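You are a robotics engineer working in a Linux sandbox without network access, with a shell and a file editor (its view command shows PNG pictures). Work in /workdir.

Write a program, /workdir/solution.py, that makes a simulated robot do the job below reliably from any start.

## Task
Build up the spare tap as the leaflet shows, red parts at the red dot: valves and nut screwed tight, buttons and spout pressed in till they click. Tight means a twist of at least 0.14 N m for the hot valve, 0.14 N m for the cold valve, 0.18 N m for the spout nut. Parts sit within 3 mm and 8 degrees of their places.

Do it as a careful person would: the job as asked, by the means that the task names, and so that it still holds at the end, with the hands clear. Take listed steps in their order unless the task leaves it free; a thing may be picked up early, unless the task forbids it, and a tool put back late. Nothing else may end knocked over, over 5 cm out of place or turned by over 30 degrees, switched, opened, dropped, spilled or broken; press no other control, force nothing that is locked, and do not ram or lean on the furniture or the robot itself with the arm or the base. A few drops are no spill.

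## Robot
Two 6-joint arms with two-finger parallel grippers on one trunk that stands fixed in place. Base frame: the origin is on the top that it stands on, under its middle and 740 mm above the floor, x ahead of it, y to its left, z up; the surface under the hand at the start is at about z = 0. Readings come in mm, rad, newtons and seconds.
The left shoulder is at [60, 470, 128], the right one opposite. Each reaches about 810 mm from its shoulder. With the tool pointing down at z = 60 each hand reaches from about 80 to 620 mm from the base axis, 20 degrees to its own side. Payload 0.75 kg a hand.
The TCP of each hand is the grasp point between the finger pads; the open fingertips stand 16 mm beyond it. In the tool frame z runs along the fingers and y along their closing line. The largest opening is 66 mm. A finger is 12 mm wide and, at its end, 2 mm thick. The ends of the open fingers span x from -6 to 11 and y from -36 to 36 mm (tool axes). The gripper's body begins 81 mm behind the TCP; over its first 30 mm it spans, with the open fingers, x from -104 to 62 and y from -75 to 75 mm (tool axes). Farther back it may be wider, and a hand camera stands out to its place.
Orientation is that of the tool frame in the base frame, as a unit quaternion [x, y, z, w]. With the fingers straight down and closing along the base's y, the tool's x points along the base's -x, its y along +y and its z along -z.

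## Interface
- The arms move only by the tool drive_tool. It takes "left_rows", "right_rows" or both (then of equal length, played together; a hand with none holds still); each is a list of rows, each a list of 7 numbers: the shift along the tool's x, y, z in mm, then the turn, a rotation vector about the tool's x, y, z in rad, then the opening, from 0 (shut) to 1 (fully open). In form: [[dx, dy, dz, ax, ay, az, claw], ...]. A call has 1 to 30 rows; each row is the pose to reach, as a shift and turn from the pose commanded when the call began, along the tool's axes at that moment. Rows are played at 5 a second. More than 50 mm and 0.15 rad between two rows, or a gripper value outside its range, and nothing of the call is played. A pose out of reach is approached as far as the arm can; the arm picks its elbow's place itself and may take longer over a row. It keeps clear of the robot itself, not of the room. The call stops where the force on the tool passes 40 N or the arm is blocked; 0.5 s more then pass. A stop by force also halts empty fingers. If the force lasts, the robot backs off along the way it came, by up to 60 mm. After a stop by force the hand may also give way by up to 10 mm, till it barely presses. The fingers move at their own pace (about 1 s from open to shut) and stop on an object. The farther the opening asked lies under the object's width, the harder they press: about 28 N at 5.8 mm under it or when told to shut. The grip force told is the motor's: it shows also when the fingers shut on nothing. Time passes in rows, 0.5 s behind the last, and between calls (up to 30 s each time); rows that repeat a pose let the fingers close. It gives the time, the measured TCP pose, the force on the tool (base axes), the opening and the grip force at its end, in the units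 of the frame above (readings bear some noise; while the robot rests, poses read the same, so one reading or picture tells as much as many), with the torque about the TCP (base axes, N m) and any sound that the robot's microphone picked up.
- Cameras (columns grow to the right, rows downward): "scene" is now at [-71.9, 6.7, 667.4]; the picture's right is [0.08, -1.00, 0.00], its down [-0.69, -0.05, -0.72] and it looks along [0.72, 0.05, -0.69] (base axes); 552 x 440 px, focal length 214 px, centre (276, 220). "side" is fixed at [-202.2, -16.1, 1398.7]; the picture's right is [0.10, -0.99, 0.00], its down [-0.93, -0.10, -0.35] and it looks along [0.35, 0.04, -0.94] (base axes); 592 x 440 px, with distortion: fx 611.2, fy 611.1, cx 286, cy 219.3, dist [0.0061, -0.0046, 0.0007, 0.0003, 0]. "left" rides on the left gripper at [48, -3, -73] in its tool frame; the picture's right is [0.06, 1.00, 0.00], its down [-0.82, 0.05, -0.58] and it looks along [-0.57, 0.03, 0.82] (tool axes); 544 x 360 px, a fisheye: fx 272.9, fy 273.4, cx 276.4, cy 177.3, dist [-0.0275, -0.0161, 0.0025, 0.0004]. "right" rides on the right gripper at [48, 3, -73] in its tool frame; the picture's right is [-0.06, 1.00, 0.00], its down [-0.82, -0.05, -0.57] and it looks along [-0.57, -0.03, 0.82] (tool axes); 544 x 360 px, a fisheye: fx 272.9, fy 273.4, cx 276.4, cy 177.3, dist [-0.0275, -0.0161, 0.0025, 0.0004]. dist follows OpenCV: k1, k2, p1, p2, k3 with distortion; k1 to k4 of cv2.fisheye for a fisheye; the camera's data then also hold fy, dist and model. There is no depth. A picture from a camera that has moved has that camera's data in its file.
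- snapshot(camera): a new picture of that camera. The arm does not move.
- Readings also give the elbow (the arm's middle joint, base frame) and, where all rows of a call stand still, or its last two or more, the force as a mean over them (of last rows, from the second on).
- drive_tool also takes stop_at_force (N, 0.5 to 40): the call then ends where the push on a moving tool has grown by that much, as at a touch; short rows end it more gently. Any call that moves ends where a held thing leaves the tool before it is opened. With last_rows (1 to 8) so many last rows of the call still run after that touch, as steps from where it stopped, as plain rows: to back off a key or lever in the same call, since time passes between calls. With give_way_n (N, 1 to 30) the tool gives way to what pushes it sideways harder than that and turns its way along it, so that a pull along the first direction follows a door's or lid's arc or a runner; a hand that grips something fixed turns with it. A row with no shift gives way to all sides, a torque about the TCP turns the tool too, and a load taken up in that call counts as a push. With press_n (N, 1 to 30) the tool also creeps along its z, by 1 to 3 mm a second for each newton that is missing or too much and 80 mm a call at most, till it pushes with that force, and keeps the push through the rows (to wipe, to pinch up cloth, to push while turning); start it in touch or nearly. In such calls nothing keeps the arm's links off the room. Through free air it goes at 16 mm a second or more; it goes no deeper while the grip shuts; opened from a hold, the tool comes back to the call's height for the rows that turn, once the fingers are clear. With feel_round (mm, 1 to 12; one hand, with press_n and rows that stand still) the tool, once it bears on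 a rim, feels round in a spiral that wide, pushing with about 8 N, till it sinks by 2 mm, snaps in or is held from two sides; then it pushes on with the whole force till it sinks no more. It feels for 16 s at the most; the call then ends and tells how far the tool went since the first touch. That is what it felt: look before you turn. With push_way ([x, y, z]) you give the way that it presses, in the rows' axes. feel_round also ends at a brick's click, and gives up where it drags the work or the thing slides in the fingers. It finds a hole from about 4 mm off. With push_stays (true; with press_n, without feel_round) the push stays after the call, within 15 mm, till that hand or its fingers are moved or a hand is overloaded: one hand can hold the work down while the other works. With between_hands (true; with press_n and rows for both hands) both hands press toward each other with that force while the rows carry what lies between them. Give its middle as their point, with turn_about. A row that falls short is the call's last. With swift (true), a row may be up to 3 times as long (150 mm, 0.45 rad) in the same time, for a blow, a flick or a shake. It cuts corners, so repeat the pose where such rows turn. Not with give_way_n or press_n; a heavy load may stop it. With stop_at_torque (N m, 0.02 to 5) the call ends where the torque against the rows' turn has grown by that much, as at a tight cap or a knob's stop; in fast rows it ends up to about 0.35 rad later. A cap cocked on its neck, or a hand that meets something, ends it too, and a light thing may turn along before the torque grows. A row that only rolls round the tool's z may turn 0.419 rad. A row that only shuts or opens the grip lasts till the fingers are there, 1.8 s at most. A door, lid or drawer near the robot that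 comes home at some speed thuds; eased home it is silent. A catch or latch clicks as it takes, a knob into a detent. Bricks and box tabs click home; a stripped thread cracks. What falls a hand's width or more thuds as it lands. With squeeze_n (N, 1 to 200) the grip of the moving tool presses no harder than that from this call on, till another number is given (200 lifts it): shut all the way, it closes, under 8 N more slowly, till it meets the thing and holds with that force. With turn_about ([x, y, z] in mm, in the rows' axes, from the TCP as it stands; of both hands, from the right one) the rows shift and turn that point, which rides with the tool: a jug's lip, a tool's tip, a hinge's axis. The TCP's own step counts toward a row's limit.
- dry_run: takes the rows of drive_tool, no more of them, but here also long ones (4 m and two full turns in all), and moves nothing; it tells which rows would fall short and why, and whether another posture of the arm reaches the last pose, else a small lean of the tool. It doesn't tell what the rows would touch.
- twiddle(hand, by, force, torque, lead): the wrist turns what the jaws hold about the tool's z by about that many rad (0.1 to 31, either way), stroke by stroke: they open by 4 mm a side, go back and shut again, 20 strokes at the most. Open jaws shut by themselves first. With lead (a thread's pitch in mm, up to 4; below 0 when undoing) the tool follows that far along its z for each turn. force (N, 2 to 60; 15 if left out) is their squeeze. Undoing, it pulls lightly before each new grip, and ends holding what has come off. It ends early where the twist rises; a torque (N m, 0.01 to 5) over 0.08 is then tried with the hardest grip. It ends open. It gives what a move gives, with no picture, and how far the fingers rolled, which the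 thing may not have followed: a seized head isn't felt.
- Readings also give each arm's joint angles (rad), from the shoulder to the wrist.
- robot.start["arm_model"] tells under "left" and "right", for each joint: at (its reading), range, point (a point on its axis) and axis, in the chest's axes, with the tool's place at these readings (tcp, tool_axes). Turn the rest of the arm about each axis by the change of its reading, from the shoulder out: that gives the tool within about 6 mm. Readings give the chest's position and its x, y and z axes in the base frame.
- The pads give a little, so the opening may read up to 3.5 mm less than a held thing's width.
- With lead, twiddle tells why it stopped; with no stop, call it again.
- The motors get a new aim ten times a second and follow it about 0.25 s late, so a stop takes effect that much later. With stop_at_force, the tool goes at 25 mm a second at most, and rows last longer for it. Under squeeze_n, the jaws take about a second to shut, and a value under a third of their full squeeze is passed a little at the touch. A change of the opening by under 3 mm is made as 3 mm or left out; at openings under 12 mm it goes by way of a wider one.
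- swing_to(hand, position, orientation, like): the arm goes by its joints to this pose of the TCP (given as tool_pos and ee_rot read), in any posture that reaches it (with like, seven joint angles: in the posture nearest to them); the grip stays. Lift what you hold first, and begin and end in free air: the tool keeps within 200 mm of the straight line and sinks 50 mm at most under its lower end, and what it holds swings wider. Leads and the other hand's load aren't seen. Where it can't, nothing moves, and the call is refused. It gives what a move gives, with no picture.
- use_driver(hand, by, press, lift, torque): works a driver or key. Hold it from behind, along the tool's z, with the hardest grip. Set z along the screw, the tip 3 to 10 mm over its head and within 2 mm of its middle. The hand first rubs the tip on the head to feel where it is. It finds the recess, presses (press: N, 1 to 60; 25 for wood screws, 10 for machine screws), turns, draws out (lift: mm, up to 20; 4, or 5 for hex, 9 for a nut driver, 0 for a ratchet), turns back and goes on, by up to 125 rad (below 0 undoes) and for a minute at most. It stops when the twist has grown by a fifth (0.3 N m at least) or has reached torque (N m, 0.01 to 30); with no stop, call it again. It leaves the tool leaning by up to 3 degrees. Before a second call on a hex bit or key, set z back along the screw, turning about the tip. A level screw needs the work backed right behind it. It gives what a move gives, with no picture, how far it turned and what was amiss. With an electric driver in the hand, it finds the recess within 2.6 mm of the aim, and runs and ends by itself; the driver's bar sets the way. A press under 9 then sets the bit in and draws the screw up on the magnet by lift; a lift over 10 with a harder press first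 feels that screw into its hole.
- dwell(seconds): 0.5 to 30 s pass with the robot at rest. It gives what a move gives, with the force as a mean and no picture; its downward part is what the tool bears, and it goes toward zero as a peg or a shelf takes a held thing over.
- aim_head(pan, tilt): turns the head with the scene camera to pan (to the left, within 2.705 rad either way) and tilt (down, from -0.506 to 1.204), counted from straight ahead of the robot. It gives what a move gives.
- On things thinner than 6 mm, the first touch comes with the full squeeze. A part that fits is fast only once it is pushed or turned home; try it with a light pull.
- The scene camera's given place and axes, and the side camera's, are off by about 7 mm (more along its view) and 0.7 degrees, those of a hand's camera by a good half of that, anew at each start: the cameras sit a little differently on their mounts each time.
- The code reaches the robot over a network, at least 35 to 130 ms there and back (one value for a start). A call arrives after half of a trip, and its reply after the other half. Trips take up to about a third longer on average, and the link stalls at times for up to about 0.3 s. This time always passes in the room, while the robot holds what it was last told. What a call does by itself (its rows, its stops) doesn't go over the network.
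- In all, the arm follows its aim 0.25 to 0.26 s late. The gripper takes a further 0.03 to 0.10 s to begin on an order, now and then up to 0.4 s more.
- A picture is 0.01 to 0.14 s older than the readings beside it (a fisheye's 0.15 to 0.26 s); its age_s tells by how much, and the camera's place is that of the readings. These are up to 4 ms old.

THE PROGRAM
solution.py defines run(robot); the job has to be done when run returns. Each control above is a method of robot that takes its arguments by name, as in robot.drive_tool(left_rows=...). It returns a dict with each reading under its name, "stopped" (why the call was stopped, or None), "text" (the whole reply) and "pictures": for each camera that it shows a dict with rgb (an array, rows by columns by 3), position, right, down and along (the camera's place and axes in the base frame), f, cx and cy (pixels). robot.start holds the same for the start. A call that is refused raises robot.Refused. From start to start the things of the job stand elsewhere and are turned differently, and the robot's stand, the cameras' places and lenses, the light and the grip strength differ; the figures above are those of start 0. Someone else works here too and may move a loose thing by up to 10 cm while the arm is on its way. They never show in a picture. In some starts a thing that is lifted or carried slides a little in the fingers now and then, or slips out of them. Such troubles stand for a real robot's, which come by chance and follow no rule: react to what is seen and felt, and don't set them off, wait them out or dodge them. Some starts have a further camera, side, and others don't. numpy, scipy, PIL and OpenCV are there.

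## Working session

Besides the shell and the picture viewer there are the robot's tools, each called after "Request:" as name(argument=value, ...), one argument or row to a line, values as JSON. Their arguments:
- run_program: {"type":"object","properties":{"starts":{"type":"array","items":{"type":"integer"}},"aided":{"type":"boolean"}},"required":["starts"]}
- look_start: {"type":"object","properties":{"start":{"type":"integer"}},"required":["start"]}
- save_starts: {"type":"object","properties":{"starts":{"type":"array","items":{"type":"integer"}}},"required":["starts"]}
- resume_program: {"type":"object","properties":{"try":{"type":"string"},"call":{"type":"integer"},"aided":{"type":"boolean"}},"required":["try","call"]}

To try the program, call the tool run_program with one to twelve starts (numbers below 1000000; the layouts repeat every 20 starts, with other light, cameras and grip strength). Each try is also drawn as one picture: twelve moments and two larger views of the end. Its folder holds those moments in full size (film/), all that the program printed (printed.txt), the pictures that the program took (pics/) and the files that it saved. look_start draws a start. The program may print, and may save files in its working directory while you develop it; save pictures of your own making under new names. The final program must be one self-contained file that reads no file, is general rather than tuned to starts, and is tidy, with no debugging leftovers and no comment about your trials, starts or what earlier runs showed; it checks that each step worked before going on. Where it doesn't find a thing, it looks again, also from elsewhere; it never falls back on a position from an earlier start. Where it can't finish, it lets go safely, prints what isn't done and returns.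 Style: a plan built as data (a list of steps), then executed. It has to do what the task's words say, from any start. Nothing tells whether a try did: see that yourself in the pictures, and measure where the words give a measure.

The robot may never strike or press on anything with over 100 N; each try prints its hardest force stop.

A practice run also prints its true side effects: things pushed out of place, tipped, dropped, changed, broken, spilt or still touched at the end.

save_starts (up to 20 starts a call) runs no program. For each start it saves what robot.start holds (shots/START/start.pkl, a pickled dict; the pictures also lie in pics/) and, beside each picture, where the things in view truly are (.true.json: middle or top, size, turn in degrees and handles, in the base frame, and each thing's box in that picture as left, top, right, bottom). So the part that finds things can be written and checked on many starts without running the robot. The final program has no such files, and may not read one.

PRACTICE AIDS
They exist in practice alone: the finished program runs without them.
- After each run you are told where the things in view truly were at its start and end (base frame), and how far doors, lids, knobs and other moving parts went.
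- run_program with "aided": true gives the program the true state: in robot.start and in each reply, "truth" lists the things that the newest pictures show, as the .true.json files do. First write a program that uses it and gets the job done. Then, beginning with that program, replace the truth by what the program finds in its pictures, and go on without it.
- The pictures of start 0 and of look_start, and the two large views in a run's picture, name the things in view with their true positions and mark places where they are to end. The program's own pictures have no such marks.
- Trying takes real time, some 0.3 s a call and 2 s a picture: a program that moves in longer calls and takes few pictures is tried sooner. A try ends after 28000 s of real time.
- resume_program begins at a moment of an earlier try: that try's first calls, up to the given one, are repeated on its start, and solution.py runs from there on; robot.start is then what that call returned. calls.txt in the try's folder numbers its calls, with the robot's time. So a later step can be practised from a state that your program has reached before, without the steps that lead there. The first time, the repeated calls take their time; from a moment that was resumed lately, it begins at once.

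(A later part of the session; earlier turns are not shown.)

```bash
cd /workdir; ls; ls src dev; wc -l src/*.py dev/devfoot.py dev/y1.py; cat src/a_geometry.py src/b_picture.py
```

```text
__pycache__
dev
pics
runs
shots
solution.py
src
start0
tl.py
v
dev:
L.pkl
P1.pkl
acc.py
acc2.py
b.sh
base0.py
build.sh
devfoot.py
eyes0.pkl
eyes1.pkl
fing0.py
fing1.py
fing2.py
fing3.py
fr0.py
fr1.py
geo.py
hand0.py
hand1.py
kin0.py
kin1.py
kit0.py
kit1.py
lib.py
mont.py
off.py
old
ov0.py
p.sh
plan0.py
plan1.py
plan2.py
plan3.py
plot.py
q0.py
q1.py
q2.py
s0.py
sp0.py
stiff.py
stiff2.py
t.py
t.sh
trl.py
vl.py
x1.py
x10.py
x11.py
x12.py
x13.py
x14.py
x15.py
x16.py
x17.py
x18.py
x19.py
x2.py
x3.py
x4.py
x5.py
x6.py
x7.py
x8.py
x9.py
y1.py

src:
a_geometry.py
b_picture.py
c_kit.py
d_arm.py
e_bench.py
f_room.py
h_skills.py
y_plan.py
  263 src/a_geometry.py
  174 src/b_picture.py
   93 src/c_kit.py
  330 src/d_arm.py
  138 src/e_bench.py
   70 src/f_room.py
  374 src/h_skills.py
   25 src/y_plan.py
  108 dev/devfoot.py
   34 dev/y1.py
 1609 total
from collections import namedtuple

import cv2
import numpy as np
from scipy.linalg import block_diag
from scipy.ndimage import gaussian_filter1d, maximum_filter
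from scipy.spatial import ConvexHull, cKDTree
from scipy.spatial.transform import Rotation

# ---------------------------------------------------------------------------
# Poses: 4 x 4 matrices, in mm
# ---------------------------------------------------------------------------

X, Y, Z = np.eye(3)


def rot(vector):
    return cv2.Rodrigues(np.array(vector, float))[0]


def rotvec(matrix):
    return Rotation.from_matrix(matrix[:3, :3]).as_rotvec()


def pose(place=(0, 0, 0), axes=None):
    result = np.eye(4)
    result[:3, 3] = place
    if axes is not None:
        result[:3, :3] = axes[:3, :3]
    return result


def inverse(p):
    return pose(-p[:3, :3].T @ p[:3, 3], p[:3, :3].T)


def apply(p, points):
    return np.asarray(points, float) @ p[:3, :3].T + p[:3, 3]


def unit(v):
    return v / (np.linalg.norm(v, axis=-1, keepdims=True) + 1e-12)


def nudge(step, about):
    """The motion that turns by step[3:] about a point and then shifts by step[:3]."""
    turn = rot(step[3:])
    return pose(about + step[:3] - turn @ about, turn)


def step_to(start, end):
    """The shift and the turn that lead from one pose to another."""
    return np.r_[end[:3, 3] - start[:3, 3], rotvec(end[:3, :3] @ start[:3, :3].T)]


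def stepped(start, step):
    return nudge(step, start[:3, 3]) @ start


def turning(frame):
    """The matrix that takes a step from a frame's axes to those around it."""
    return block_diag(frame[:3, :3], frame[:3, :3])


def raised(p, height):
    return pose(height * Z) @ p


def turn_onto(a, b):
    """The least rotation that takes the direction a to the direction b."""
    axis = np.cross(a, b)
    return rot(unit(axis) * np.arctan2(np.linalg.norm(axis), a @ b))


def along(place, direction):
    """A pose at a place with its z axis in a direction."""
    return pose(place, turn_onto(Z, unit(np.array(direction, float))))


def angle_between(a, b):
    return float(np.arctan2(np.linalg.norm(np.cross(a, b)), a @ b))


def wrap(angle, period=2 * np.pi):
    return (angle + period / 2) % period - period / 2


def heading(direction):
    return float(np.arctan2(direction[1], direction[0]))


# ---------------------------------------------------------------------------
# Solids: each tells the edges that it shows to an eye, and what it hides
# ---------------------------------------------------------------------------

def line_samples(a, b, outward, eye, spacing):
    """Rows of (point, tangent, outward) along a straight edge, about evenly spread for the eye."""
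    count = int(np.clip(angle_between(a - eye, b - eye) / spacing, 1, 60))
    share = ((np.arange(count) + 0.5) / count)[:, None]
    near, far = np.linalg.norm(a - eye), np.linalg.norm(b - eye)
    share = share * near / (share * near + (1 - share) * far)
    return np.hstack([a + share * (b - a), np.tile(np.r_[unit(b - a), outward], (count, 1))])


class Turned:
    """A solid of revolution about its z axis.

    The profile is a list of (radius, height), running up the outside and down the inside;
    a third number marks a corner that shows as a rim.
    """

    def __init__(self, profile, frame=None, outline=True):
        self.frame = np.eye(4) if frame is None else frame
        self.outline = outline
        self.corners = np.array([corner[:2] for corner in profile], float)
        self.rims = [i for i, corner in enumerate(profile) if len(corner) > 2]
        run = np.roll(self.corners, -1, 0) - self.corners
        self.normals = unit(np.c_[run[:, 1], -run[:, 0]])
        low, high = self.corners[:, 1].min(), self.corners[:, 1].max()
        self.middle = np.array([0, 0, (low + high) / 2])
        self.size = np.hypot(self.corners[:, 0].max(), (high - low) / 2)

    def edges(self, eye, spacing):
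        found = []
        for i in self.rims:
            r, z = self.corners[i]
            count = int(np.clip(2 * np.pi * r / np.linalg.norm(eye - z * Z) / spacing, 8, 96))
            a = np.arange(count) * 2 * np.pi / count
            radial = np.c_[np.cos(a), np.sin(a), np.zeros(count)]
            out = unit(self.normals[i] + self.normals[i - 1])
            found.append(np.hstack([r * radial + z * Z, np.cross(Z, radial), out[0] * radial + out[1] * Z]))
        if self.outline:
            reach = np.hypot(eye[0], eye[1])
            for (r0, z0), (r1, z1), (nr, nz) in zip(self.corners, self.corners[1:], self.normals):
                if nr > 0.5 and abs(z1 - z0) > 1.9 and reach > 1e-6:
                    cosine = (nr * r0 + nz * (z0 - eye[2])) / (nr * reach)
                    for side in (-1, 1) if abs(cosine) < 0.95 else ():
                        a = heading(eye) + side * np.arccos(cosine)
                        radial = np.array([np.cos(a), np.sin(a), 0])
                        found.append(line_samples(r0 * radial + z0 * Z, r1 * radial + z1 * Z,
                                                  nr * radial + nz * Z, eye, spacing))
        return found

    def skin(self):
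        rings = [np.linspace(a, b, int(np.linalg.norm(b - a) / 7) + 1, endpoint=False)
                 for a, b in zip(self.corners, np.roll(self.corners, -1, 0)) if max(a[0], b[0]) > 0]
        return np.array([(r * np.cos(a), r * np.sin(a), z) for r, z in np.concatenate(rings)
                         for a in np.linspace(0, 2 * np.pi, int(r) + 3, endpoint=False)])

    def hides(self, eye, points):
        run = eye - points
        r0, z0 = self.corners.T
        r1, z1 = np.roll(self.corners, -1, 0).T
        z1 = np.where(abs(z1 - z0) < 1e-3, z0 + 1e-3, z1)
        slope = (r1 - r0) / (z1 - z0)
        start, growth = r0 + slope * (points[:, 2:] - z0), slope * run[:, 2:]
        a = (run[:, :2] ** 2).sum(1)[:, None] - growth ** 2
        b = (points[:, :2] * run[:, :2]).sum(1)[:, None] - start * growth
        c = (points[:, :2] ** 2).sum(1)[:, None] - start ** 2
        square = b * b - a * c
        root = np.sqrt(np.maximum(square, 0))
        hidden = np.zeros(len(points), bool)
        for sign in (-1, 1):
            t = (sign * root - b) / np.where(abs(a) < 1e-9, 1e-9, a)
            share = (points[:, 2:] + t * run[:, 2:] - z0) / (z1 - z0)
            hidden |= ((square > 0) & (t > 0) & (t < 1) & (share >= 0) & (share <= 1)).any(1)
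        return hidden


class Ball:
    def __init__(self, middle, radius):
        self.frame, self.middle, self.size = pose(middle), np.zeros(3), radius

    def edges(self, eye, spacing):
        distance = np.linalg.norm(eye)
        a = np.arange(16) * np.pi / 8
        sine = min(self.size / distance, 1)
        axes = turn_onto(Z, eye / distance)
        radial = np.c_[np.cos(a), np.sin(a), np.zeros(16)]
        outward = radial * np.sqrt(1 - sine ** 2) + sine * Z
        return [np.hstack([v @ axes.T for v in (self.size * outward, np.cross(Z, radial), outward)])]

    def skin(self):
        return self.size * np.array([X, Y, Z, -X, -Y, -Z])

    def hides(self, eye, points):
        way = unit(eye - points)
        depth = (points * way).sum(1)
        return (depth < 0) & ((points ** 2).sum(1) - depth ** 2 < self.size ** 2)


class Block:
    """A convex solid, given by its corners, and the pairs of points between which it shows edges."""

    def __init__(self, corners, lines=(), frame=None):
        self.frame = np.eye(4) if frame is None else frame
        self.corners = np.array(corners, float)
        self.planes = np.unique(ConvexHull(self.corners).equations.round(6), axis=0)
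        self.middle = self.corners.mean(0)
        self.size = np.linalg.norm(self.corners - self.middle, axis=1).max()
        self.lines = []
        for a, b in np.array(lines, float).reshape(-1, 2, 3):
            touching = abs(self.planes @ np.r_[(a + b) / 2, 1]) < 1e-3
            self.lines.append((a, b, unit(self.planes[touching, :3].sum(0))))

    def edges(self, eye, spacing):
        return [line_samples(a, b, outward, eye, 2 * spacing) for a, b, outward in self.lines]

    def skin(self):
        return np.concatenate([self.corners] + [np.linspace(a, b, int(np.linalg.norm(b - a) / 7) + 2) for a, b, _ in self.lines])

    def gaps(self, points):
        """About how far each point lies outside."""
        return (self.planes[:, :3] @ points.T + self.planes[:, 3:]).max(0)

    def hides(self, eye, points):
        outside = points @ self.planes[:, :3].T + self.planes[:, 3]
        rate = (eye - points) @ self.planes[:, :3].T
        t = -outside / np.where(abs(rate) < 1e-9, 1e-9, rate)
        enter = np.where(rate < 0, t, 0).max(1)
        leave = np.where(rate >= 0, t, 1).min(1)
        return np.maximum(enter, 0) < np.minimum(leave, 1)


def prism(outline, low, high, uprights=True):
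    top = [(x, y, high) for x, y in outline]
    foot = [(x, y, low) for x, y in outline]
    return Block(top + foot, list(zip(top, top[1:] + top[:1])) + (list(zip(top, foot)) if uprights else []))


def box(x0, x1, y0, y1, low, high, uprights=True):
    return prism([(x0, y0), (x1, y0), (x1, y1), (x0, y1)], low, high, uprights)


def rod(a, b, radius, outline=True):
    a, b = np.array(a, float), np.array(b, float)
    length = np.linalg.norm(b - a)
    return Turned([(0, 0), (radius, 0), (radius, length), (0, length)], along(a, b - a), outline)


def edges_of(solids, place, eye, spacing):
    """Rows of (point, tangent, outward) on the edges of solids that stand at a place."""
    found = [np.zeros((0, 3, 3))]
    for solid in solids:
        frame = place @ solid.frame
        for rows in solid.edges(apply(inverse(frame), eye), spacing):
            rows = rows.reshape(-1, 3, 3) @ frame[:3, :3].T
            rows[:, 0] += frame[:3, 3]
            found.append(rows)
    return np.concatenate(found)


def hidden_by(solids, place, eye, points):
    hidden = np.zeros(len(points), bool)
    sight = unit(points - eye)
    for solid in solids:
        frame = place @ solid.frame
        middle = apply(frame, solid.middle) - eye
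        near = ~hidden & (middle @ middle - (sight @ middle) ** 2 < solid.size ** 2)
        if near.any():
            back = inverse(frame)
            hidden[near] = solid.hides(apply(back, eye), apply(back, points[near]))
    return hidden


# ---------------------------------------------------------------------------
# Pictures, and the fitting of edges to them
# ---------------------------------------------------------------------------

COLOUR_AXES = np.array([[1 / 3, 1 / 3, 1 / 3], [1.0, -1.0, 0.0], [0.35, 0.35, -0.7]], np.float32)
PINHOLE = [1 / 3, 2 / 15, 17 / 315, 62 / 2835]  # the fisheye terms of a lens that bends nothing
STEP = 0.5  # px between the samples across an edge
SCATTER = np.random.default_rng(0).standard_normal((120000, 6))


class Picture:
    """A camera's picture. eye is the camera's pose; it starts as the robot tells it."""

    def __init__(self, shot):
        self.rgb = np.asarray(shot["rgb"])
        self.focal = np.array([shot["f"], shot.get("fy", shot["f"])])
        self.centre = np.array([shot["cx"], shot["cy"]])
        self.bending = [*shot.get("dist", PINHOLE)[::-1], 1]
        axes = np.array([shot["right"], shot["down"], shot["along"]], float).T
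        self.eye = pose(shot["position"], Rotation.from_matrix(axes).as_matrix())
        self.smooth = cv2.GaussianBlur(self.rgb.astype(np.float32), (0, 0), 0.6)
        self.tone = np.log(self.smooth + 0.2 * np.median(self.smooth) + 5) @ COLOUR_AXES.T
        self.maps = {}

    def pixels(self, points):
        seen = (points - self.eye[:3, 3]) @ self.eye[:3, :3]
        off = np.hypot(seen[..., :1], seen[..., 1:2]) + 1e-9
        angle = np.arctan2(off, seen[..., 2:])
        bent = angle * np.polyval(self.bending, np.minimum(angle, 1.3) ** 2)
        return seen[..., :2] * (bent / off) * self.focal + self.centre

    def rays(self, pixels):
        flat = (np.asarray(pixels, float) - self.centre) / self.focal
        angle = off = np.linalg.norm(flat, axis=-1, keepdims=True) + 1e-9
        for _ in range(8):
            angle = off / np.polyval(self.bending, np.minimum(angle, 1.3) ** 2)
        return np.concatenate([flat * np.sin(angle) / off, np.cos(angle)], -1) @ self.eye[:3, :3].T

    def inside(self, pixels, margin=3):
        u, v = pixels[..., 0], pixels[..., 1]
        height, width = self.rgb.shape[:2]
        return ((u >= margin) & (u < width - 1 - margin) & (v >= margin) & (v < height - 1 - margin)
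                & (np.hypot(u - self.centre[0], v - self.centre[1]) < 0.93 * self.focal[0]))

    def edge_maps(self, blur):
        """For each of eight directions across an edge, how strong such an edge is near each pixel."""
        if blur not in self.maps:
            gx, gy = (cv2.Sobel(self.tone, cv2.CV_32F, *d, scale=1 / 8) for d in ((1, 0), (0, 1)))
            slope = [np.linalg.norm(float(np.cos(a)) * gx + float(np.sin(a)) * gy, axis=-1)
                     for a in np.arange(8) * np.pi / 8]
            maps = []
            for k in range(8):
                own = np.maximum(slope[k] - 1.3 * slope[k - 4] - 0.006, 0)
                near = cv2.GaussianBlur(own / (own + 0.04), (0, 0), blur)
                maps.append(near - cv2.GaussianBlur(near, (0, 0), 4 * blur))
            self.maps[blur] = np.array(maps) * (1 + blur)
        return self.maps[blur]

    def sample(self, pixels, image=None):
        pixels = np.asarray(pixels, np.float32)
        return cv2.remap(self.tone if image is None else image, pixels[..., 0], pixels[..., 1],
                         cv2.INTER_LINEAR, borderMode=cv2.BORDER_REPLICATE)


def in_sight(picture, points, scenery):
    """Which points are in the picture and not hidden by the scenery's pairs of solids and place."""
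    seen = picture.inside(picture.pixels(points))
    for solids, place in scenery:
        seen[seen] = ~hidden_by(solids, place, picture.eye[:3, 3], points[seen])
    return seen


def visible_edges(picture, solids, place, scenery, spacing=0.012):
    rows = edges_of(solids, place, picture.eye[:3, 3], spacing)
    return rows[in_sight(picture, rows[:, 0] + 0.25 * rows[:, 2], [(solids, place), *scenery])]


def pixel_rates(picture, points, about):
    """How far each point goes in the picture for each of the six parts of a small motion about a place."""
    ways = [np.broadcast_to(axis, points.shape) for axis in (X, Y, Z)]
    ways += [np.cross(axis, points - about) for axis in (X, Y, Z)]
    return (picture.pixels(points + 1e-4 * np.array(ways)) - picture.pixels(points)).transpose(1, 2, 0) / 1e-4


class Edges:
    """Edge samples in a picture: how strong an edge the picture has at each offset across them."""

    def __init__(self, picture, rows, reach, image=None):
        self.picture, self.points = picture, rows[:, 0]
        self.at = picture.pixels(self.points)
        lengthwise = unit(picture.pixels(self.points + 0.05 * rows[:, 1]) - self.at)
        self.across = lengthwise[:, ::-1] * [1, -1]
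        self.offsets = np.arange(-reach, reach + STEP / 2, STEP)
        spots = self.at[:, None] + np.r_[-reach - STEP, self.offsets, reach + STEP][:, None] * self.across[:, None]
        tone = sum(picture.sample(spots + k * lengthwise[:, None], image) for k in (-1.2, 0, 1.2)) / 3
        slope = np.linalg.norm(tone[:, 2:] - tone[:, :-2], axis=-1) / (2 * STEP)
        strength = slope / (slope + 0.06)
        peak = np.maximum(strength - gaussian_filter1d(strength, 2.5 / STEP, axis=1, mode="nearest"), 0)
        self.strength = peak / (peak + 0.12)

    def rates(self, about, chosen=slice(None)):
        return (pixel_rates(self.picture, self.points[chosen], about) * self.across[chosen, :, None]).sum(1)

    def match(self, shifts):
        """How much stronger an edge each sample meets after its shift than it would by chance."""
        weight = np.exp(-0.5 * ((self.offsets - shifts[:, None]) / 0.7) ** 2)
        return (self.strength * weight).sum(1) / (0.7 / STEP * np.sqrt(2 * np.pi)) - self.strength.mean(1)

    def pull(self, shifts, width):
        """Where the edges near these shifts lie, and how much each of them counts."""
        weight = self.strength ** 2 * np.exp(-0.5 * ((self.offsets - shifts[:, None]) / width) ** 2)
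        mass = weight.sum(1)
        return (weight @ self.offsets + 1e-9 * shifts) / (mass + 1e-9), mass / (mass + 0.25)


def settle(edges, rates, prior, expected, widths):
    """The small motion that lays the samples on the picture's edges, and its information matrix.

    prior is the information matrix of the expected motion; widths is the narrowing reach of the pull.
    """
    step = np.zeros(len(prior))
    for width in widths:
        for _ in range(4):
            aims, weight = edges.pull(rates @ step, width)
            weighted = rates.T * weight / (2.0 * width) ** 2
            known = weighted @ rates + prior
            step = np.linalg.solve(known, weighted @ aims + prior @ expected)
    return step, known


def sweep(picture, rows, about, steps, blur):
    """How well the edge samples lie on the picture's edges after each of many motions."""
    points = rows[:, 0]
    way = picture.pixels(points + 0.05 * rows[:, 1]) - picture.pixels(points)
    kind = np.round(np.arctan2(-way[:, 0], way[:, 1]) / np.pi * 8).astype(int) % 8
    maps = picture.edge_maps(blur)
    scores = []
    for part in np.array_split(steps, 1 + len(steps) * len(points) // 100000):
        turns = Rotation.from_rotvec(part[:, 3:]).as_matrix()
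        pixels = picture.pixels((points - about) @ turns.transpose(0, 2, 1) + about + part[:, None, :3])
        u, v = np.clip(np.round(pixels).astype(int), 0, np.array(maps.shape[:0:-1]) - 1).transpose(2, 0, 1)
        scores.append((maps[kind, v, u] * picture.inside(pixels)).mean(1))
    return np.concatenate(scores)


def search(picture, rows, about, doubt):
    """The motion, out of those with the covariance doubt, that lays the samples best on the edges."""
    root = np.linalg.cholesky(doubt)
    blurred = np.sqrt(((pixel_rates(picture, rows[:, 0], about) @ root) ** 2).sum((1, 2)).mean())
    best, reach = np.zeros((1, 6)), 1.3
    while blurred * reach > 1.5:
        blur = 3 if blurred * reach > 12 else 2 if blurred * reach > 5 else 1
        count = int(np.clip(25 * (blurred * reach) ** 2, 800, len(SCATTER)))
        tried = np.resize(best, (count, 6)) + reach * SCATTER[:count]
        scores = sweep(picture, rows[::1 + len(rows) // 200], about, tried @ root.T, blur)
        scores *= np.exp(-0.008 * (tried ** 2).sum(1))
        best, reach = tried[np.argsort(-scores)[:count // 150]], 0.35 * reach
    return root @ best[0]


def locate(picture, solids, place, doubt, scenery=()):
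    """The place near a given one where the picture shows the solids, and how well and with how many samples."""
    start, rows = place, visible_edges(picture, solids, place, scenery)
    if len(rows) >= 8:
        place = stepped(place, search(picture, rows, place[:3, 3], doubt))
        rows = visible_edges(picture, solids, place, scenery)
    if len(rows) < 8:
        return start, 0.0, 0
    edges = Edges(picture, rows, 7)
    rates = edges.rates(place[:3, 3])
    step, _ = settle(edges, rates, np.linalg.inv(doubt), step_to(place, start), (2, 1.3, 0.9))
    return stepped(place, step), edges.match(rates @ step).mean(), len(rows)
```

```bash
cd /workdir; cat src/c_kit.py src/d_arm.py
```

```text
# ---------------------------------------------------------------------------
# The shapes of the kit. A part's origin is the middle of its foot; the
# board's is the middle of its top, and the body's lies under its middle port.
# ---------------------------------------------------------------------------

RIM = "rim"
PORT_Y = 75.0
SPOUT_RADIUS, SPOUT_BEND, SPOUT_STEM = 8.0, 55.0, 125.0


def disc(middle, facing, radius):
    return Turned([(0, -0.5), (radius, -0.5), (radius, 0, RIM), (0, 0)], along(middle, facing))


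def board_shape():
    solids = [box(-140, 140, -339.5, 339.5, -24, -1.1, uprights=False), box(-26.3, -9.5, -106.9, 106.9, 0, 15.6)]
    for side in (1, -1):
        solids += [box(-9.5, 46, 94.6 * side, 106.9 * side, 0, 15.6), box(24.5, 43.7, 22.3 * side, 49.8 * side, 0, 26.1)]
    return solids


def body_shape():
    solids = [Turned([(0, 0), (15, 0), (14.7, 63), (14.7, 64, RIM), (10, 64), (9, 61, RIM), (9, 40), (0, 40)]),
              rod([0, -PORT_Y, 20], [0, PORT_Y, 20], 13.9)]
    for side in (1, -1):
        port = side * PORT_Y * Y
        solids += [
            Turned([(0, 0), (19.1, 0), (19.1, 58.1, RIM), (15, 57.8, RIM), (15, 56), (11, 56), (10.3, 54.9, RIM),
                    (10.3, 30), (0, 30)], pose(port)),
            Turned([(0, 15), (11, 15), (11, 32), (17, 32), (17, 46), (13, 46), (23.5, 62), (23.5, 66), (10, 66),
                    (10, 72), (0, 72)], along(port + 20 * Z, X), outline=False),
            disc(port + [-18.4, 0, 39.8], -X, 5.8), disc([0, 43 * side, 33.9], Z, 4.1)]
    return solids


def valve_shape():
    corners = np.arange(6) * np.pi / 3
    return [Turned([(0, 0), (10, 0), (10, 10.2), (14.1, 10.2), (14.1, 11.7, RIM), (10.4, 11.7), (10.3, 27),
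                    (10.4, 37.6, RIM), (8.5, 39.5), (3.7, 39.5), (3.7, 63), (3, 63), (3, 69), (0, 69)]),
            prism(list(zip(13.85 * np.cos(corners), 13.85 * np.sin(corners))), 11.7, 27)]


def head_shape():
    solids = [Turned([(4, 0), (11, 0), (11, 16.4), (11.6, 17.4, RIM), (4.35, 18.3, RIM)], outline=False)]
    for way in (X, Y, -X, -Y):
        solids += [rod(10 * way + 13.1 * Z, 20.8 * way + 13.1 * Z, 3.2), Ball(24.3 * way + 13.1 * Z, 4.45)]
    return solids


def spout_shape():
    """The neck bends toward -x."""
    bend = [[SPOUT_BEND * (np.cos(a) - 1), 0, SPOUT_STEM + SPOUT_BEND * np.sin(a)] for a in np.linspace(0, np.pi, 13)]
    outlet = Turned([(0, 0), (9.8, 0, RIM), (9.8, 15), (0, 15)], pose([-2 * SPOUT_BEND, 0, SPOUT_STEM - 6]))
    stem = Turned([(0, 0), (SPOUT_RADIUS, 0, RIM), (SPOUT_RADIUS, 126, RIM), (SPOUT_RADIUS, 126.1), (0, 126.1)])
    return [stem, outlet] + [rod(a, b, SPOUT_RADIUS) for a, b in zip(bend, bend[1:])]


SHAPES = {
    "board": board_shape(),
    "body": body_shape(),
    "jumper": [Turned([(0, 0), (9.05, 0), (9.05, 1, RIM), (9.3, 5.7, RIM), (3.9, 5.7), (3.9, 33.8, RIM), (3, 35.2, RIM),
                       (0, 35.2)])],
    "washer": [Turned([(10.7, 0), (14.5, 0, RIM), (14.7, 2.3, RIM), (10.7, 2.3, RIM)])],
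    "valve": valve_shape(),
    "seal": [Turned([(8.5, 0.5), (11, 0), (12.5, 1.8, RIM), (11, 3.6), (9, 3.6), (8.3, 2, RIM)], outline=False)],
    "nut": [Turned([(15, 0), (17.6, 0), (17.9, 15.6, RIM), (16.3, 18.2, RIM), (10.6, 18.4, RIM), (8.7, 16, RIM)])],
    "shroud": [Turned([(17, 0), (19.05, 0), (19.05, 30.9, RIM), (15.9, 34.5, RIM), (4.6, 34.3, RIM)])],
    "head": head_shape(),
    "button": [Turned([(0, 0), (8.7, 0), (8.7, 0.4, RIM), (8.95, 9.9, RIM), (7.5, 11.5), (0, 11.5)])],
    "spout": spout_shape(),
}

# A finger's outline as the hand's camera sees it; y counts from the finger's tip.
FINGER_LINES = np.array([
    [(7.8, 0.08, 15.7), (-1.7, 0.08, 15.5)], [(-3.15, 0.45, 11.15), (-22.05, 5.63, -41.7)],
    [(9.0, 1.55, 13.6), (15.85, 16.2, -20.65)], [(11.75, 5.8, -45.6), (18.25, 6.65, -52.55)],
    [(15.75, 7.6, -56.3), (5.1, 7.2, -56.5)], [(7.05, 4.2, -26.9), (8.85, 6.45, -40.15)]])
FINGER_BLOCKS = [
    [(9.4, -0.6, 16.7), (-3.1, -0.6, 16.7), (9.4, 1.5, 16.7), (-3.1, 1.5, 16.7), (21, 4, -39), (21, 26, -39),
     (-32, 7, -67), (-32, 36, -67), (19, 7, -67)],
    [(x, y, z) for x, z in ((18, -36), (26, -41), (29, -49), (26, -57), (19, -62), (19, -90), (7, -90), (7, -36))
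     for y in (4, 36)]]


def finger_shape(opening):
    return [Block((np.array(corners) + Y * opening / 2) * [1, side, 1]) for corners in FINGER_BLOCKS for side in (1, -1)]


def finger_edges(opening):
    lines = [(line + Y * opening / 2) * [1, side, 1] for line in FINGER_LINES for side in (1, -1)]
    return np.vstack([line_samples(a, b, np.zeros(3), np.array([48, 0, -73]), 0.015) for a, b in lines]).reshape(-1, 3, 3)


# ---------------------------------------------------------------------------
# The arms
# ---------------------------------------------------------------------------

DOWN = np.diag([-1.0, 1.0, -1.0])
FULL_OPENING = 66.0
JOINTS = [0, 1, 3, 4, 5, 6]
LEAST_ELBOW = 0.45  # rad; a straighter arm is hard to steer
FRICTION_LAG = np.array([0.0025, 0.011, 0.006, 0.003, 0.003, 0.003])  # rad that a sliding joint trails its aim
STIFFNESS = np.array([100, 250, 220, 40, 40, 8.5])  # N m / rad


class Setback(Exception):
    """A step didn't go as it should."""


def spread(shift, turn):
    """A covariance of small motions, from their usual shift (mm) and turn (degrees)."""
    return np.diag(np.r_[np.broadcast_to(shift, 3), np.radians(np.broadcast_to(turn, 3))] ** 2)


class Linkage:
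    """An arm's kinematics in the base frame."""

    def __init__(self, model, chest):
        self.rest = np.array(model["at"])[JOINTS]
        self.limits = np.array(model["range"])[JOINTS]
        self.axes = unit(np.array(model["axis"])[JOINTS])
        self.points = np.array(model["point"])[JOINTS] + chest
        tool_axes = Rotation.from_matrix(np.array(model["tool_axes"]).T).as_matrix()
        self.tool = pose(np.array(model["tcp"]) + chest, tool_axes)
        self.waist_way, self.roll_way = np.sign(self.axes[0] @ Z), np.sign(self.axes[5] @ tool_axes[:, 2])

    def forward(self, joints):
        """The tool's pose, and its step for each joint's turn."""
        link, axes, points = np.eye(4), [], []
        for axis, point, angle in zip(self.axes, self.points, joints - self.rest):
            axes.append(link[:3, :3] @ axis)
            points.append(apply(link, point))
            link = link @ nudge(np.r_[0, 0, 0, axis * angle], point)
        tool = link @ self.tool
        return tool, np.hstack([np.cross(axes, tool[:3, 3] - np.array(points)), axes]).T

    def solve(self, goal, joints):
        """The joint angles near the given ones that put the tool at a pose; None if there are none."""
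        for _ in range(30):
            tool, rates = self.forward(joints)
            miss = step_to(tool, goal)
            if abs(miss[:3]).max() < 0.01 and abs(miss[3:]).max() < 1e-4:
                return joints
            change = np.linalg.lstsq(rates, miss, rcond=None)[0]
            joints = joints + change / max(1, abs(change).max() / 0.3)
        return None

    def allows(self, joints, margin=0.05):
        return joints is not None and ((joints > self.limits[:, 0] + margin) & (joints < self.limits[:, 1] - margin)).all()


class Calibration:
    """A Kalman filter for where the hands truly are in the board's frame.

    Its state is a correction to the base's pose and, for each arm, the offsets of its joints,
    the sag of three of them, and a remainder that holds only near the present posture.
    """

    REMAINDER = spread([1.0, 1.0, 0.6], 0.12)

    def __init__(self, base, doubt):
        self.base = base
        self.state = np.zeros(36)
        self.doubt = np.zeros((36, 36))
        self.doubt[:6, :6] = doubt
        for first in (6, 21):
            self.doubt[first:first + 9, first:first + 9] = np.diag(np.radians([1.3] * 6 + [0.4] * 3) ** 2)
            self.doubt[first + 9:first + 15, first + 9:first + 15] = self.REMAINDER

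    def stand(self, state=None):
        """The base's pose in the board's frame."""
        return nudge((self.state if state is None else state)[:6], np.zeros(3)) @ self.base

    def bend(self, arm, joints, state):
        own = state[arm.slots]
        load = arm.linkage.forward(joints)[1][2] / 400
        return own[:6] + np.r_[0, own[6] * load[1], own[7] * load[2], 0, own[8] * load[4], 0]

    def tool(self, arm, joints, state=None):
        state = self.state if state is None else state
        bent = arm.linkage.forward(joints + self.bend(arm, joints, state))[0]
        return self.stand(state) @ stepped(bent, state[arm.slots][9:])

    def joints_for(self, arm, goal, joints):
        goal = stepped(inverse(self.stand()) @ goal, -self.state[arm.slots][9:])
        bent = arm.linkage.solve(goal, joints + self.bend(arm, joints, self.state))
        return None if bent is None else bent - self.bend(arm, bent, self.state)

    def camera_rates(self, arm):
        """The camera's step for a change in each part of the state."""
        eye = self.tool(arm, arm.joints) @ arm.mount
        rates = np.zeros((6, len(self.state)))
        for slot in [*range(6), *arm.slots]:
            state = self.state + 1e-4 * (np.arange(len(self.state)) == slot)
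            rates[:, slot] = step_to(eye, self.tool(arm, arm.joints, state) @ arm.mount) / 1e-4
        return rates

    def travel(self, arm, distance):
        keep, slots = np.exp(-distance / 200), arm.slots[9:]
        self.state[slots] *= keep
        self.doubt[slots] *= keep
        self.doubt[:, slots] *= keep
        self.doubt[np.ix_(slots, slots)] += (1 - keep ** 2) * self.REMAINDER + spread(0.1, 0.04)

    def unsettle(self, shift, turn):
        """Allows for the board's having slid by about this much."""
        self.doubt[:6, :6] += spread([shift, shift, 0], [0, 0, turn])

    def learn(self, rates, step, remaining):
        """Takes in a picture, which moved the camera by step and left it with the covariance remaining."""
        before = rates @ self.doubt @ rates.T
        gain = self.doubt @ rates.T @ np.linalg.inv(before)
        self.state = self.state + gain @ step
        self.doubt = self.doubt - gain @ (before - remaining) @ gain.T


class Arm:
    """An arm's readings and moves. Its poses are the true ones, in the board's frame."""

    def __init__(self, robot, side, calibration):
        self.robot, self.side, self.calibration = robot, side, calibration
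        self.leftward, first = (1, 6) if side == "left" else (-1, 21)
        self.slots = first + np.arange(15)
        self.linkage = Linkage(robot.start["arm_model"][side], np.array(robot.start["chest position"]))
        self.joints = None
        self.read(robot.start)
        self.aim = self.joints
        self.droop = np.zeros(6)
        self.adrift = False
        self.sounds = []
        self.opening = self.width
        self.mount = self.find_mount(Picture(robot.start["pictures"][side]))

    def find_mount(self, picture):
        """The camera's pose on the hand, from where it sees the open fingers."""
        told = picture.eye = inverse(self.linkage.forward(self.joints)[0]) @ picture.eye
        doubt, rows = spread(4.5, 0.3), finger_edges(self.width)
        tips = rows[rows[:, 0, 2] > -25]
        picture.eye = stepped(told, -search(picture, tips, told[:3, 3], spread(4.5, 0.01)))
        plain = 0.5 * picture.smooth @ COLOUR_AXES.T / np.float32(np.percentile(picture.smooth, 70))
        for widths in ((4, 2.5), (2.5, 1.5), (1, 0.8)):
            edges = Edges(picture, rows[picture.inside(picture.pixels(rows[:, 0]))], 10, plain)
            step, _ = settle(edges, -edges.rates(picture.eye[:3, 3]), np.linalg.inv(doubt), step_to(picture.eye, told), widths)
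            picture.eye = stepped(picture.eye, step)
        return picture.eye

    def read(self, reply):
        told = pose(reply[f"{self.side}_tool_pos"], Rotation.from_quat(reply[f"{self.side}_ee_rot"]).as_matrix())
        rough = np.array(reply[f"{self.side}_joint angles"])[JOINTS]
        joints = self.linkage.solve(told, rough)
        joints = rough if joints is None else joints
        if self.joints is not None:
            self.calibration.travel(self, abs(joints - self.joints) @ [400, 300, 300, 150, 150, 60])
        self.joints = joints
        self.width = reply[f"{self.side}_grip_width"]
        self.force = np.array(reply[f"{self.side}_ft_force"])
        self.torque = np.array(reply[f"{self.side}_ft_torque"])
        return reply

    def tool(self):
        return self.calibration.tool(self, self.joints)

    def posture(self, goal):
        """The joint angles for a pose, with the wrist bent as at the start; None if it is out of easy reach."""
        joints = self.linkage.rest.copy()
        shoulder = apply(self.calibration.stand(), self.linkage.points[1])
        ahead = self.calibration.tool(self, joints)[:3, 3] - shoulder
        joints[0] += self.linkage.waist_way * wrap(heading(goal[:3, 3] - shoulder) - heading(ahead))
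        across = (inverse(self.calibration.tool(self, joints)) @ goal)[:3, 1]
        joints[5] += self.linkage.roll_way * (heading(across) - np.pi / 2)
        joints = self.calibration.joints_for(self, goal, joints)
        if joints is not None:
            joints[5] = wrap(joints[5])
        return joints if self.linkage.allows(joints) and joints[2] > LEAST_ELBOW else None

    def path(self, goals, pace=35, joints=None):
        """Joint angles along straight lines through the goals, pace mm apart; None if the arm can't follow."""
        joints = self.joints if joints is None else joints
        start, found = self.calibration.tool(self, joints), []
        for goal in goals:
            step = step_to(start, goal)
            count = int(np.ceil(max(np.linalg.norm(step[:3]) / pace, np.linalg.norm(step[3:]) / 0.12, 1)))
            for share in np.arange(1, count + 1) / count:
                joints = self.calibration.joints_for(self, stepped(start, share * step), joints)
                if not self.linkage.allows(joints, 0.01):
                    return None
                found.append(joints)
            start = goal
        return found

    def sweep(self, start, end, shift=45, turn=0.14):
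        """Joint angles that run evenly from one posture to another, in steps that fit into rows."""
        rates = self.linkage.forward((start + end) / 2)[1] @ (end - start)
        count = int(np.ceil(max(np.linalg.norm(rates[:3]) / shift, np.linalg.norm(rates[3:]) / turn, 1)))
        return list(np.linspace(start, end, count + 1)[1:])

    def send(self, rows, aim, **options):
        rows = [[*map(float, row), self.opening / FULL_OPENING] for row in rows]
        reply = self.read(self.robot.drive_tool(**{f"{self.side}_rows": rows}, **options))
        self.aim = self.joints if reply["stopped"] else aim
        self.adrift = self.adrift or bool(reply["stopped"])
        self.sounds += [reply["heard"]] if reply.get("heard") else []
        return reply

    def play(self, aims, **options):
        """Sends the joints' aims as rows."""
        aims = [aim for start, end in zip([self.aim, *aims], aims) for aim in self.sweep(start, end)]
        for first in range(0, len(aims), 30):
            back = inverse(self.linkage.forward(self.aim)[0])
            moves = [back @ self.linkage.forward(aim)[0] for aim in aims[first:first + 30]]
            rows = [np.r_[move[:3, 3], rotvec(move)] for move in moves]
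            stopped = self.send(rows, aims[first:first + 30][-1], **options)["stopped"]
            if stopped:
                raise Setback(f"the {self.side} arm stopped: {stopped}")

    def anchor(self):
        """After a stop the robot's aim isn't known exactly; a swing to the present pose sets it anew."""
        tool = self.linkage.forward(self.joints)[0]
        self.aim, self.adrift, self.droop = self.joints, False, np.zeros(6)
        self.read(self.robot.swing_to(
            hand=self.side, position=tool[:3, 3].tolist(), like=np.insert(self.joints, 2, 0).tolist(),
            orientation=Rotation.from_matrix(tool[:3, :3]).as_quat().tolist()))

    def lag(self):
        return self.aim - self.droop - self.joints

    def follow(self, path, **options):
        """Follows joint angles in free air. The aims run ahead by what the joints' friction holds back."""
        aims, last = [], self.joints
        lead = np.clip(self.lag(), -FRICTION_LAG, FRICTION_LAG)
        for joints in path:
            sliding = np.clip((joints - last) / FRICTION_LAG, -1, 1)
            lead = lead + abs(sliding) * (np.sign(sliding) * FRICTION_LAG - lead)
            aims.append(joints + lead + self.droop)
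            last = joints
        self.play(aims + aims[-1:], **options)
        self.droop = self.droop + 0.25 * abs(sliding) * np.clip(last - self.joints, -FRICTION_LAG, FRICTION_LAG)

    def move(self, *goals, pace=35, **options):
        path = self.path(goals, pace)
        if path is None:
            raise Setback(f"the {self.side} arm can't reach that far")
        self.follow(path, **options)

    def miss(self, goal, point):
        """The step that a point of the tool's frame still has to make for the tool to be at the goal."""
        return step_to(self.tool() @ pose(point), goal @ pose(point))

    def rates(self, point):
        """The step that a point of the tool's frame makes for each joint's turn."""
        tool, rates = self.linkage.forward(self.joints)
        rates[:3] += np.cross(rates[3:].T, tool[:3, :3] @ point).T
        return turning(self.calibration.stand()) @ rates

    def peck(self, step, point, rise=14):
        """Lifts the tool and sets it down again with its aim moved by a step. The joints trail alike each time."""
        ways = np.linalg.inv(self.rates(point))
        base = self.aim + ways @ step
        self.play([base + ways[:, 2] * rise * share for share in (0.6, 1, 1, 0.65, 0.35, 0.15, 0, 0)])

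    def shift(self, step, point):
        """Moves the aim by a step, slowly; the tool may be in touch."""
        count = int(np.ceil(np.linalg.norm(step[:3]) / 3 + 1e-6))
        aim = self.aim + np.linalg.solve(self.rates(point), step)
        self.play([*np.linspace(self.aim, aim, count + 1)[1:], aim])

    def bear(self, force, point):
        """Moves the aim toward where a point of the tool's frame bears just this force, given in the base's axes."""
        tool, rates = self.linkage.forward(self.joints)
        lever = tool[:3, :3] @ point / 1000
        missing = np.r_[(force - self.force) / 1000, np.cross(lever, force) - self.torque]
        self.play([self.aim - 0.6 * missing @ rates / STIFFNESS] * 2)

    def roll(self, angle, sink=0.0, rate=0.4, **options):
        """Turns the tool about its z axis and sinks along it. Tells whether something stopped it."""
        count = int(np.ceil(abs(angle) / rate + 1e-6))
        rows = [np.array([0, 0, sink, 0, 0, angle]) * min(row / count, 1) for row in range(1, count + 2)]
        aim = self.linkage.forward(self.aim)[0] @ pose(sink * Z, rot(angle * Z))
        aim = self.linkage.solve(aim, self.aim + self.linkage.roll_way * angle * np.eye(6)[5])
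        return self.send(rows, aim, **options)["stopped"]

    def creep(self, goal, point, leeway=0.0):
        """A short move. The shoulder sticks and jumps most, so it rests where the other joints can do it;
        so does the elbow where the height is right to within the leeway."""
        rates, miss = self.rates(point), self.miss(goal, point)
        change = np.linalg.solve(rates, miss)
        if np.linalg.norm(miss[:3]) < 10 and np.linalg.norm(miss[3:]) < 0.025:
            level = abs(miss[2]) < leeway
            rates[:, 1:3 if level else 2] = 0
            weighted = rates.T * np.array([1, 1, 0 if level else 1, 25, 25, 25]) ** 2
            change = np.linalg.solve(weighted @ rates + np.diag([1, 1, 1, 40, 1, 10]) * 25, weighted @ miss)
        way = np.sign(change) * (abs(change) * np.linalg.norm(rates * np.repeat([1, 40], 3)[:, None], axis=0) > 0.25)
        lead = way * np.maximum(FRICTION_LAG - way * self.lag(), -0.3 * np.minimum(abs(change), FRICTION_LAG))
        count = int(np.ceil(np.linalg.norm(miss[:3]) / 3 + 1e-6))
        self.play([self.aim + lead + abs(way) * change * min(row / count, 1) for row in range(1, count + 2)])

    def trim(self, goal, point, within, leeway=1.5, tries=10):
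        """Creeps on till the point is as near to its goal as asked, sideways and in height."""
        for _ in range(tries):
            miss = self.miss(goal, point)
            if np.hypot(*miss[:2]) < within and abs(miss[2]) < leeway and np.linalg.norm(miss[3:]) < 0.025:
                return True
            self.creep(goal, point, leeway)
        return False

    def jaws(self, opening, **options):
        self.opening = float(np.clip(opening, 0, FULL_OPENING))
        self.send(np.zeros((3, 6)), self.aim, **options)

    def release(self, opening):
        """Takes the strain off the joints and opens the fingers."""
        self.opening = min(opening, FULL_OPENING)
        self.play([self.joints + self.droop] * 3)

    def rolled(self):
        """The wrist's turn about the tool's z from the middle of its range."""
        return self.linkage.roll_way * self.joints[5]

    def twist(self):
        """The torque with which the wrist turns on, in N m."""
        return -self.torque @ self.linkage.forward(self.joints)[0][:3, 2]
```

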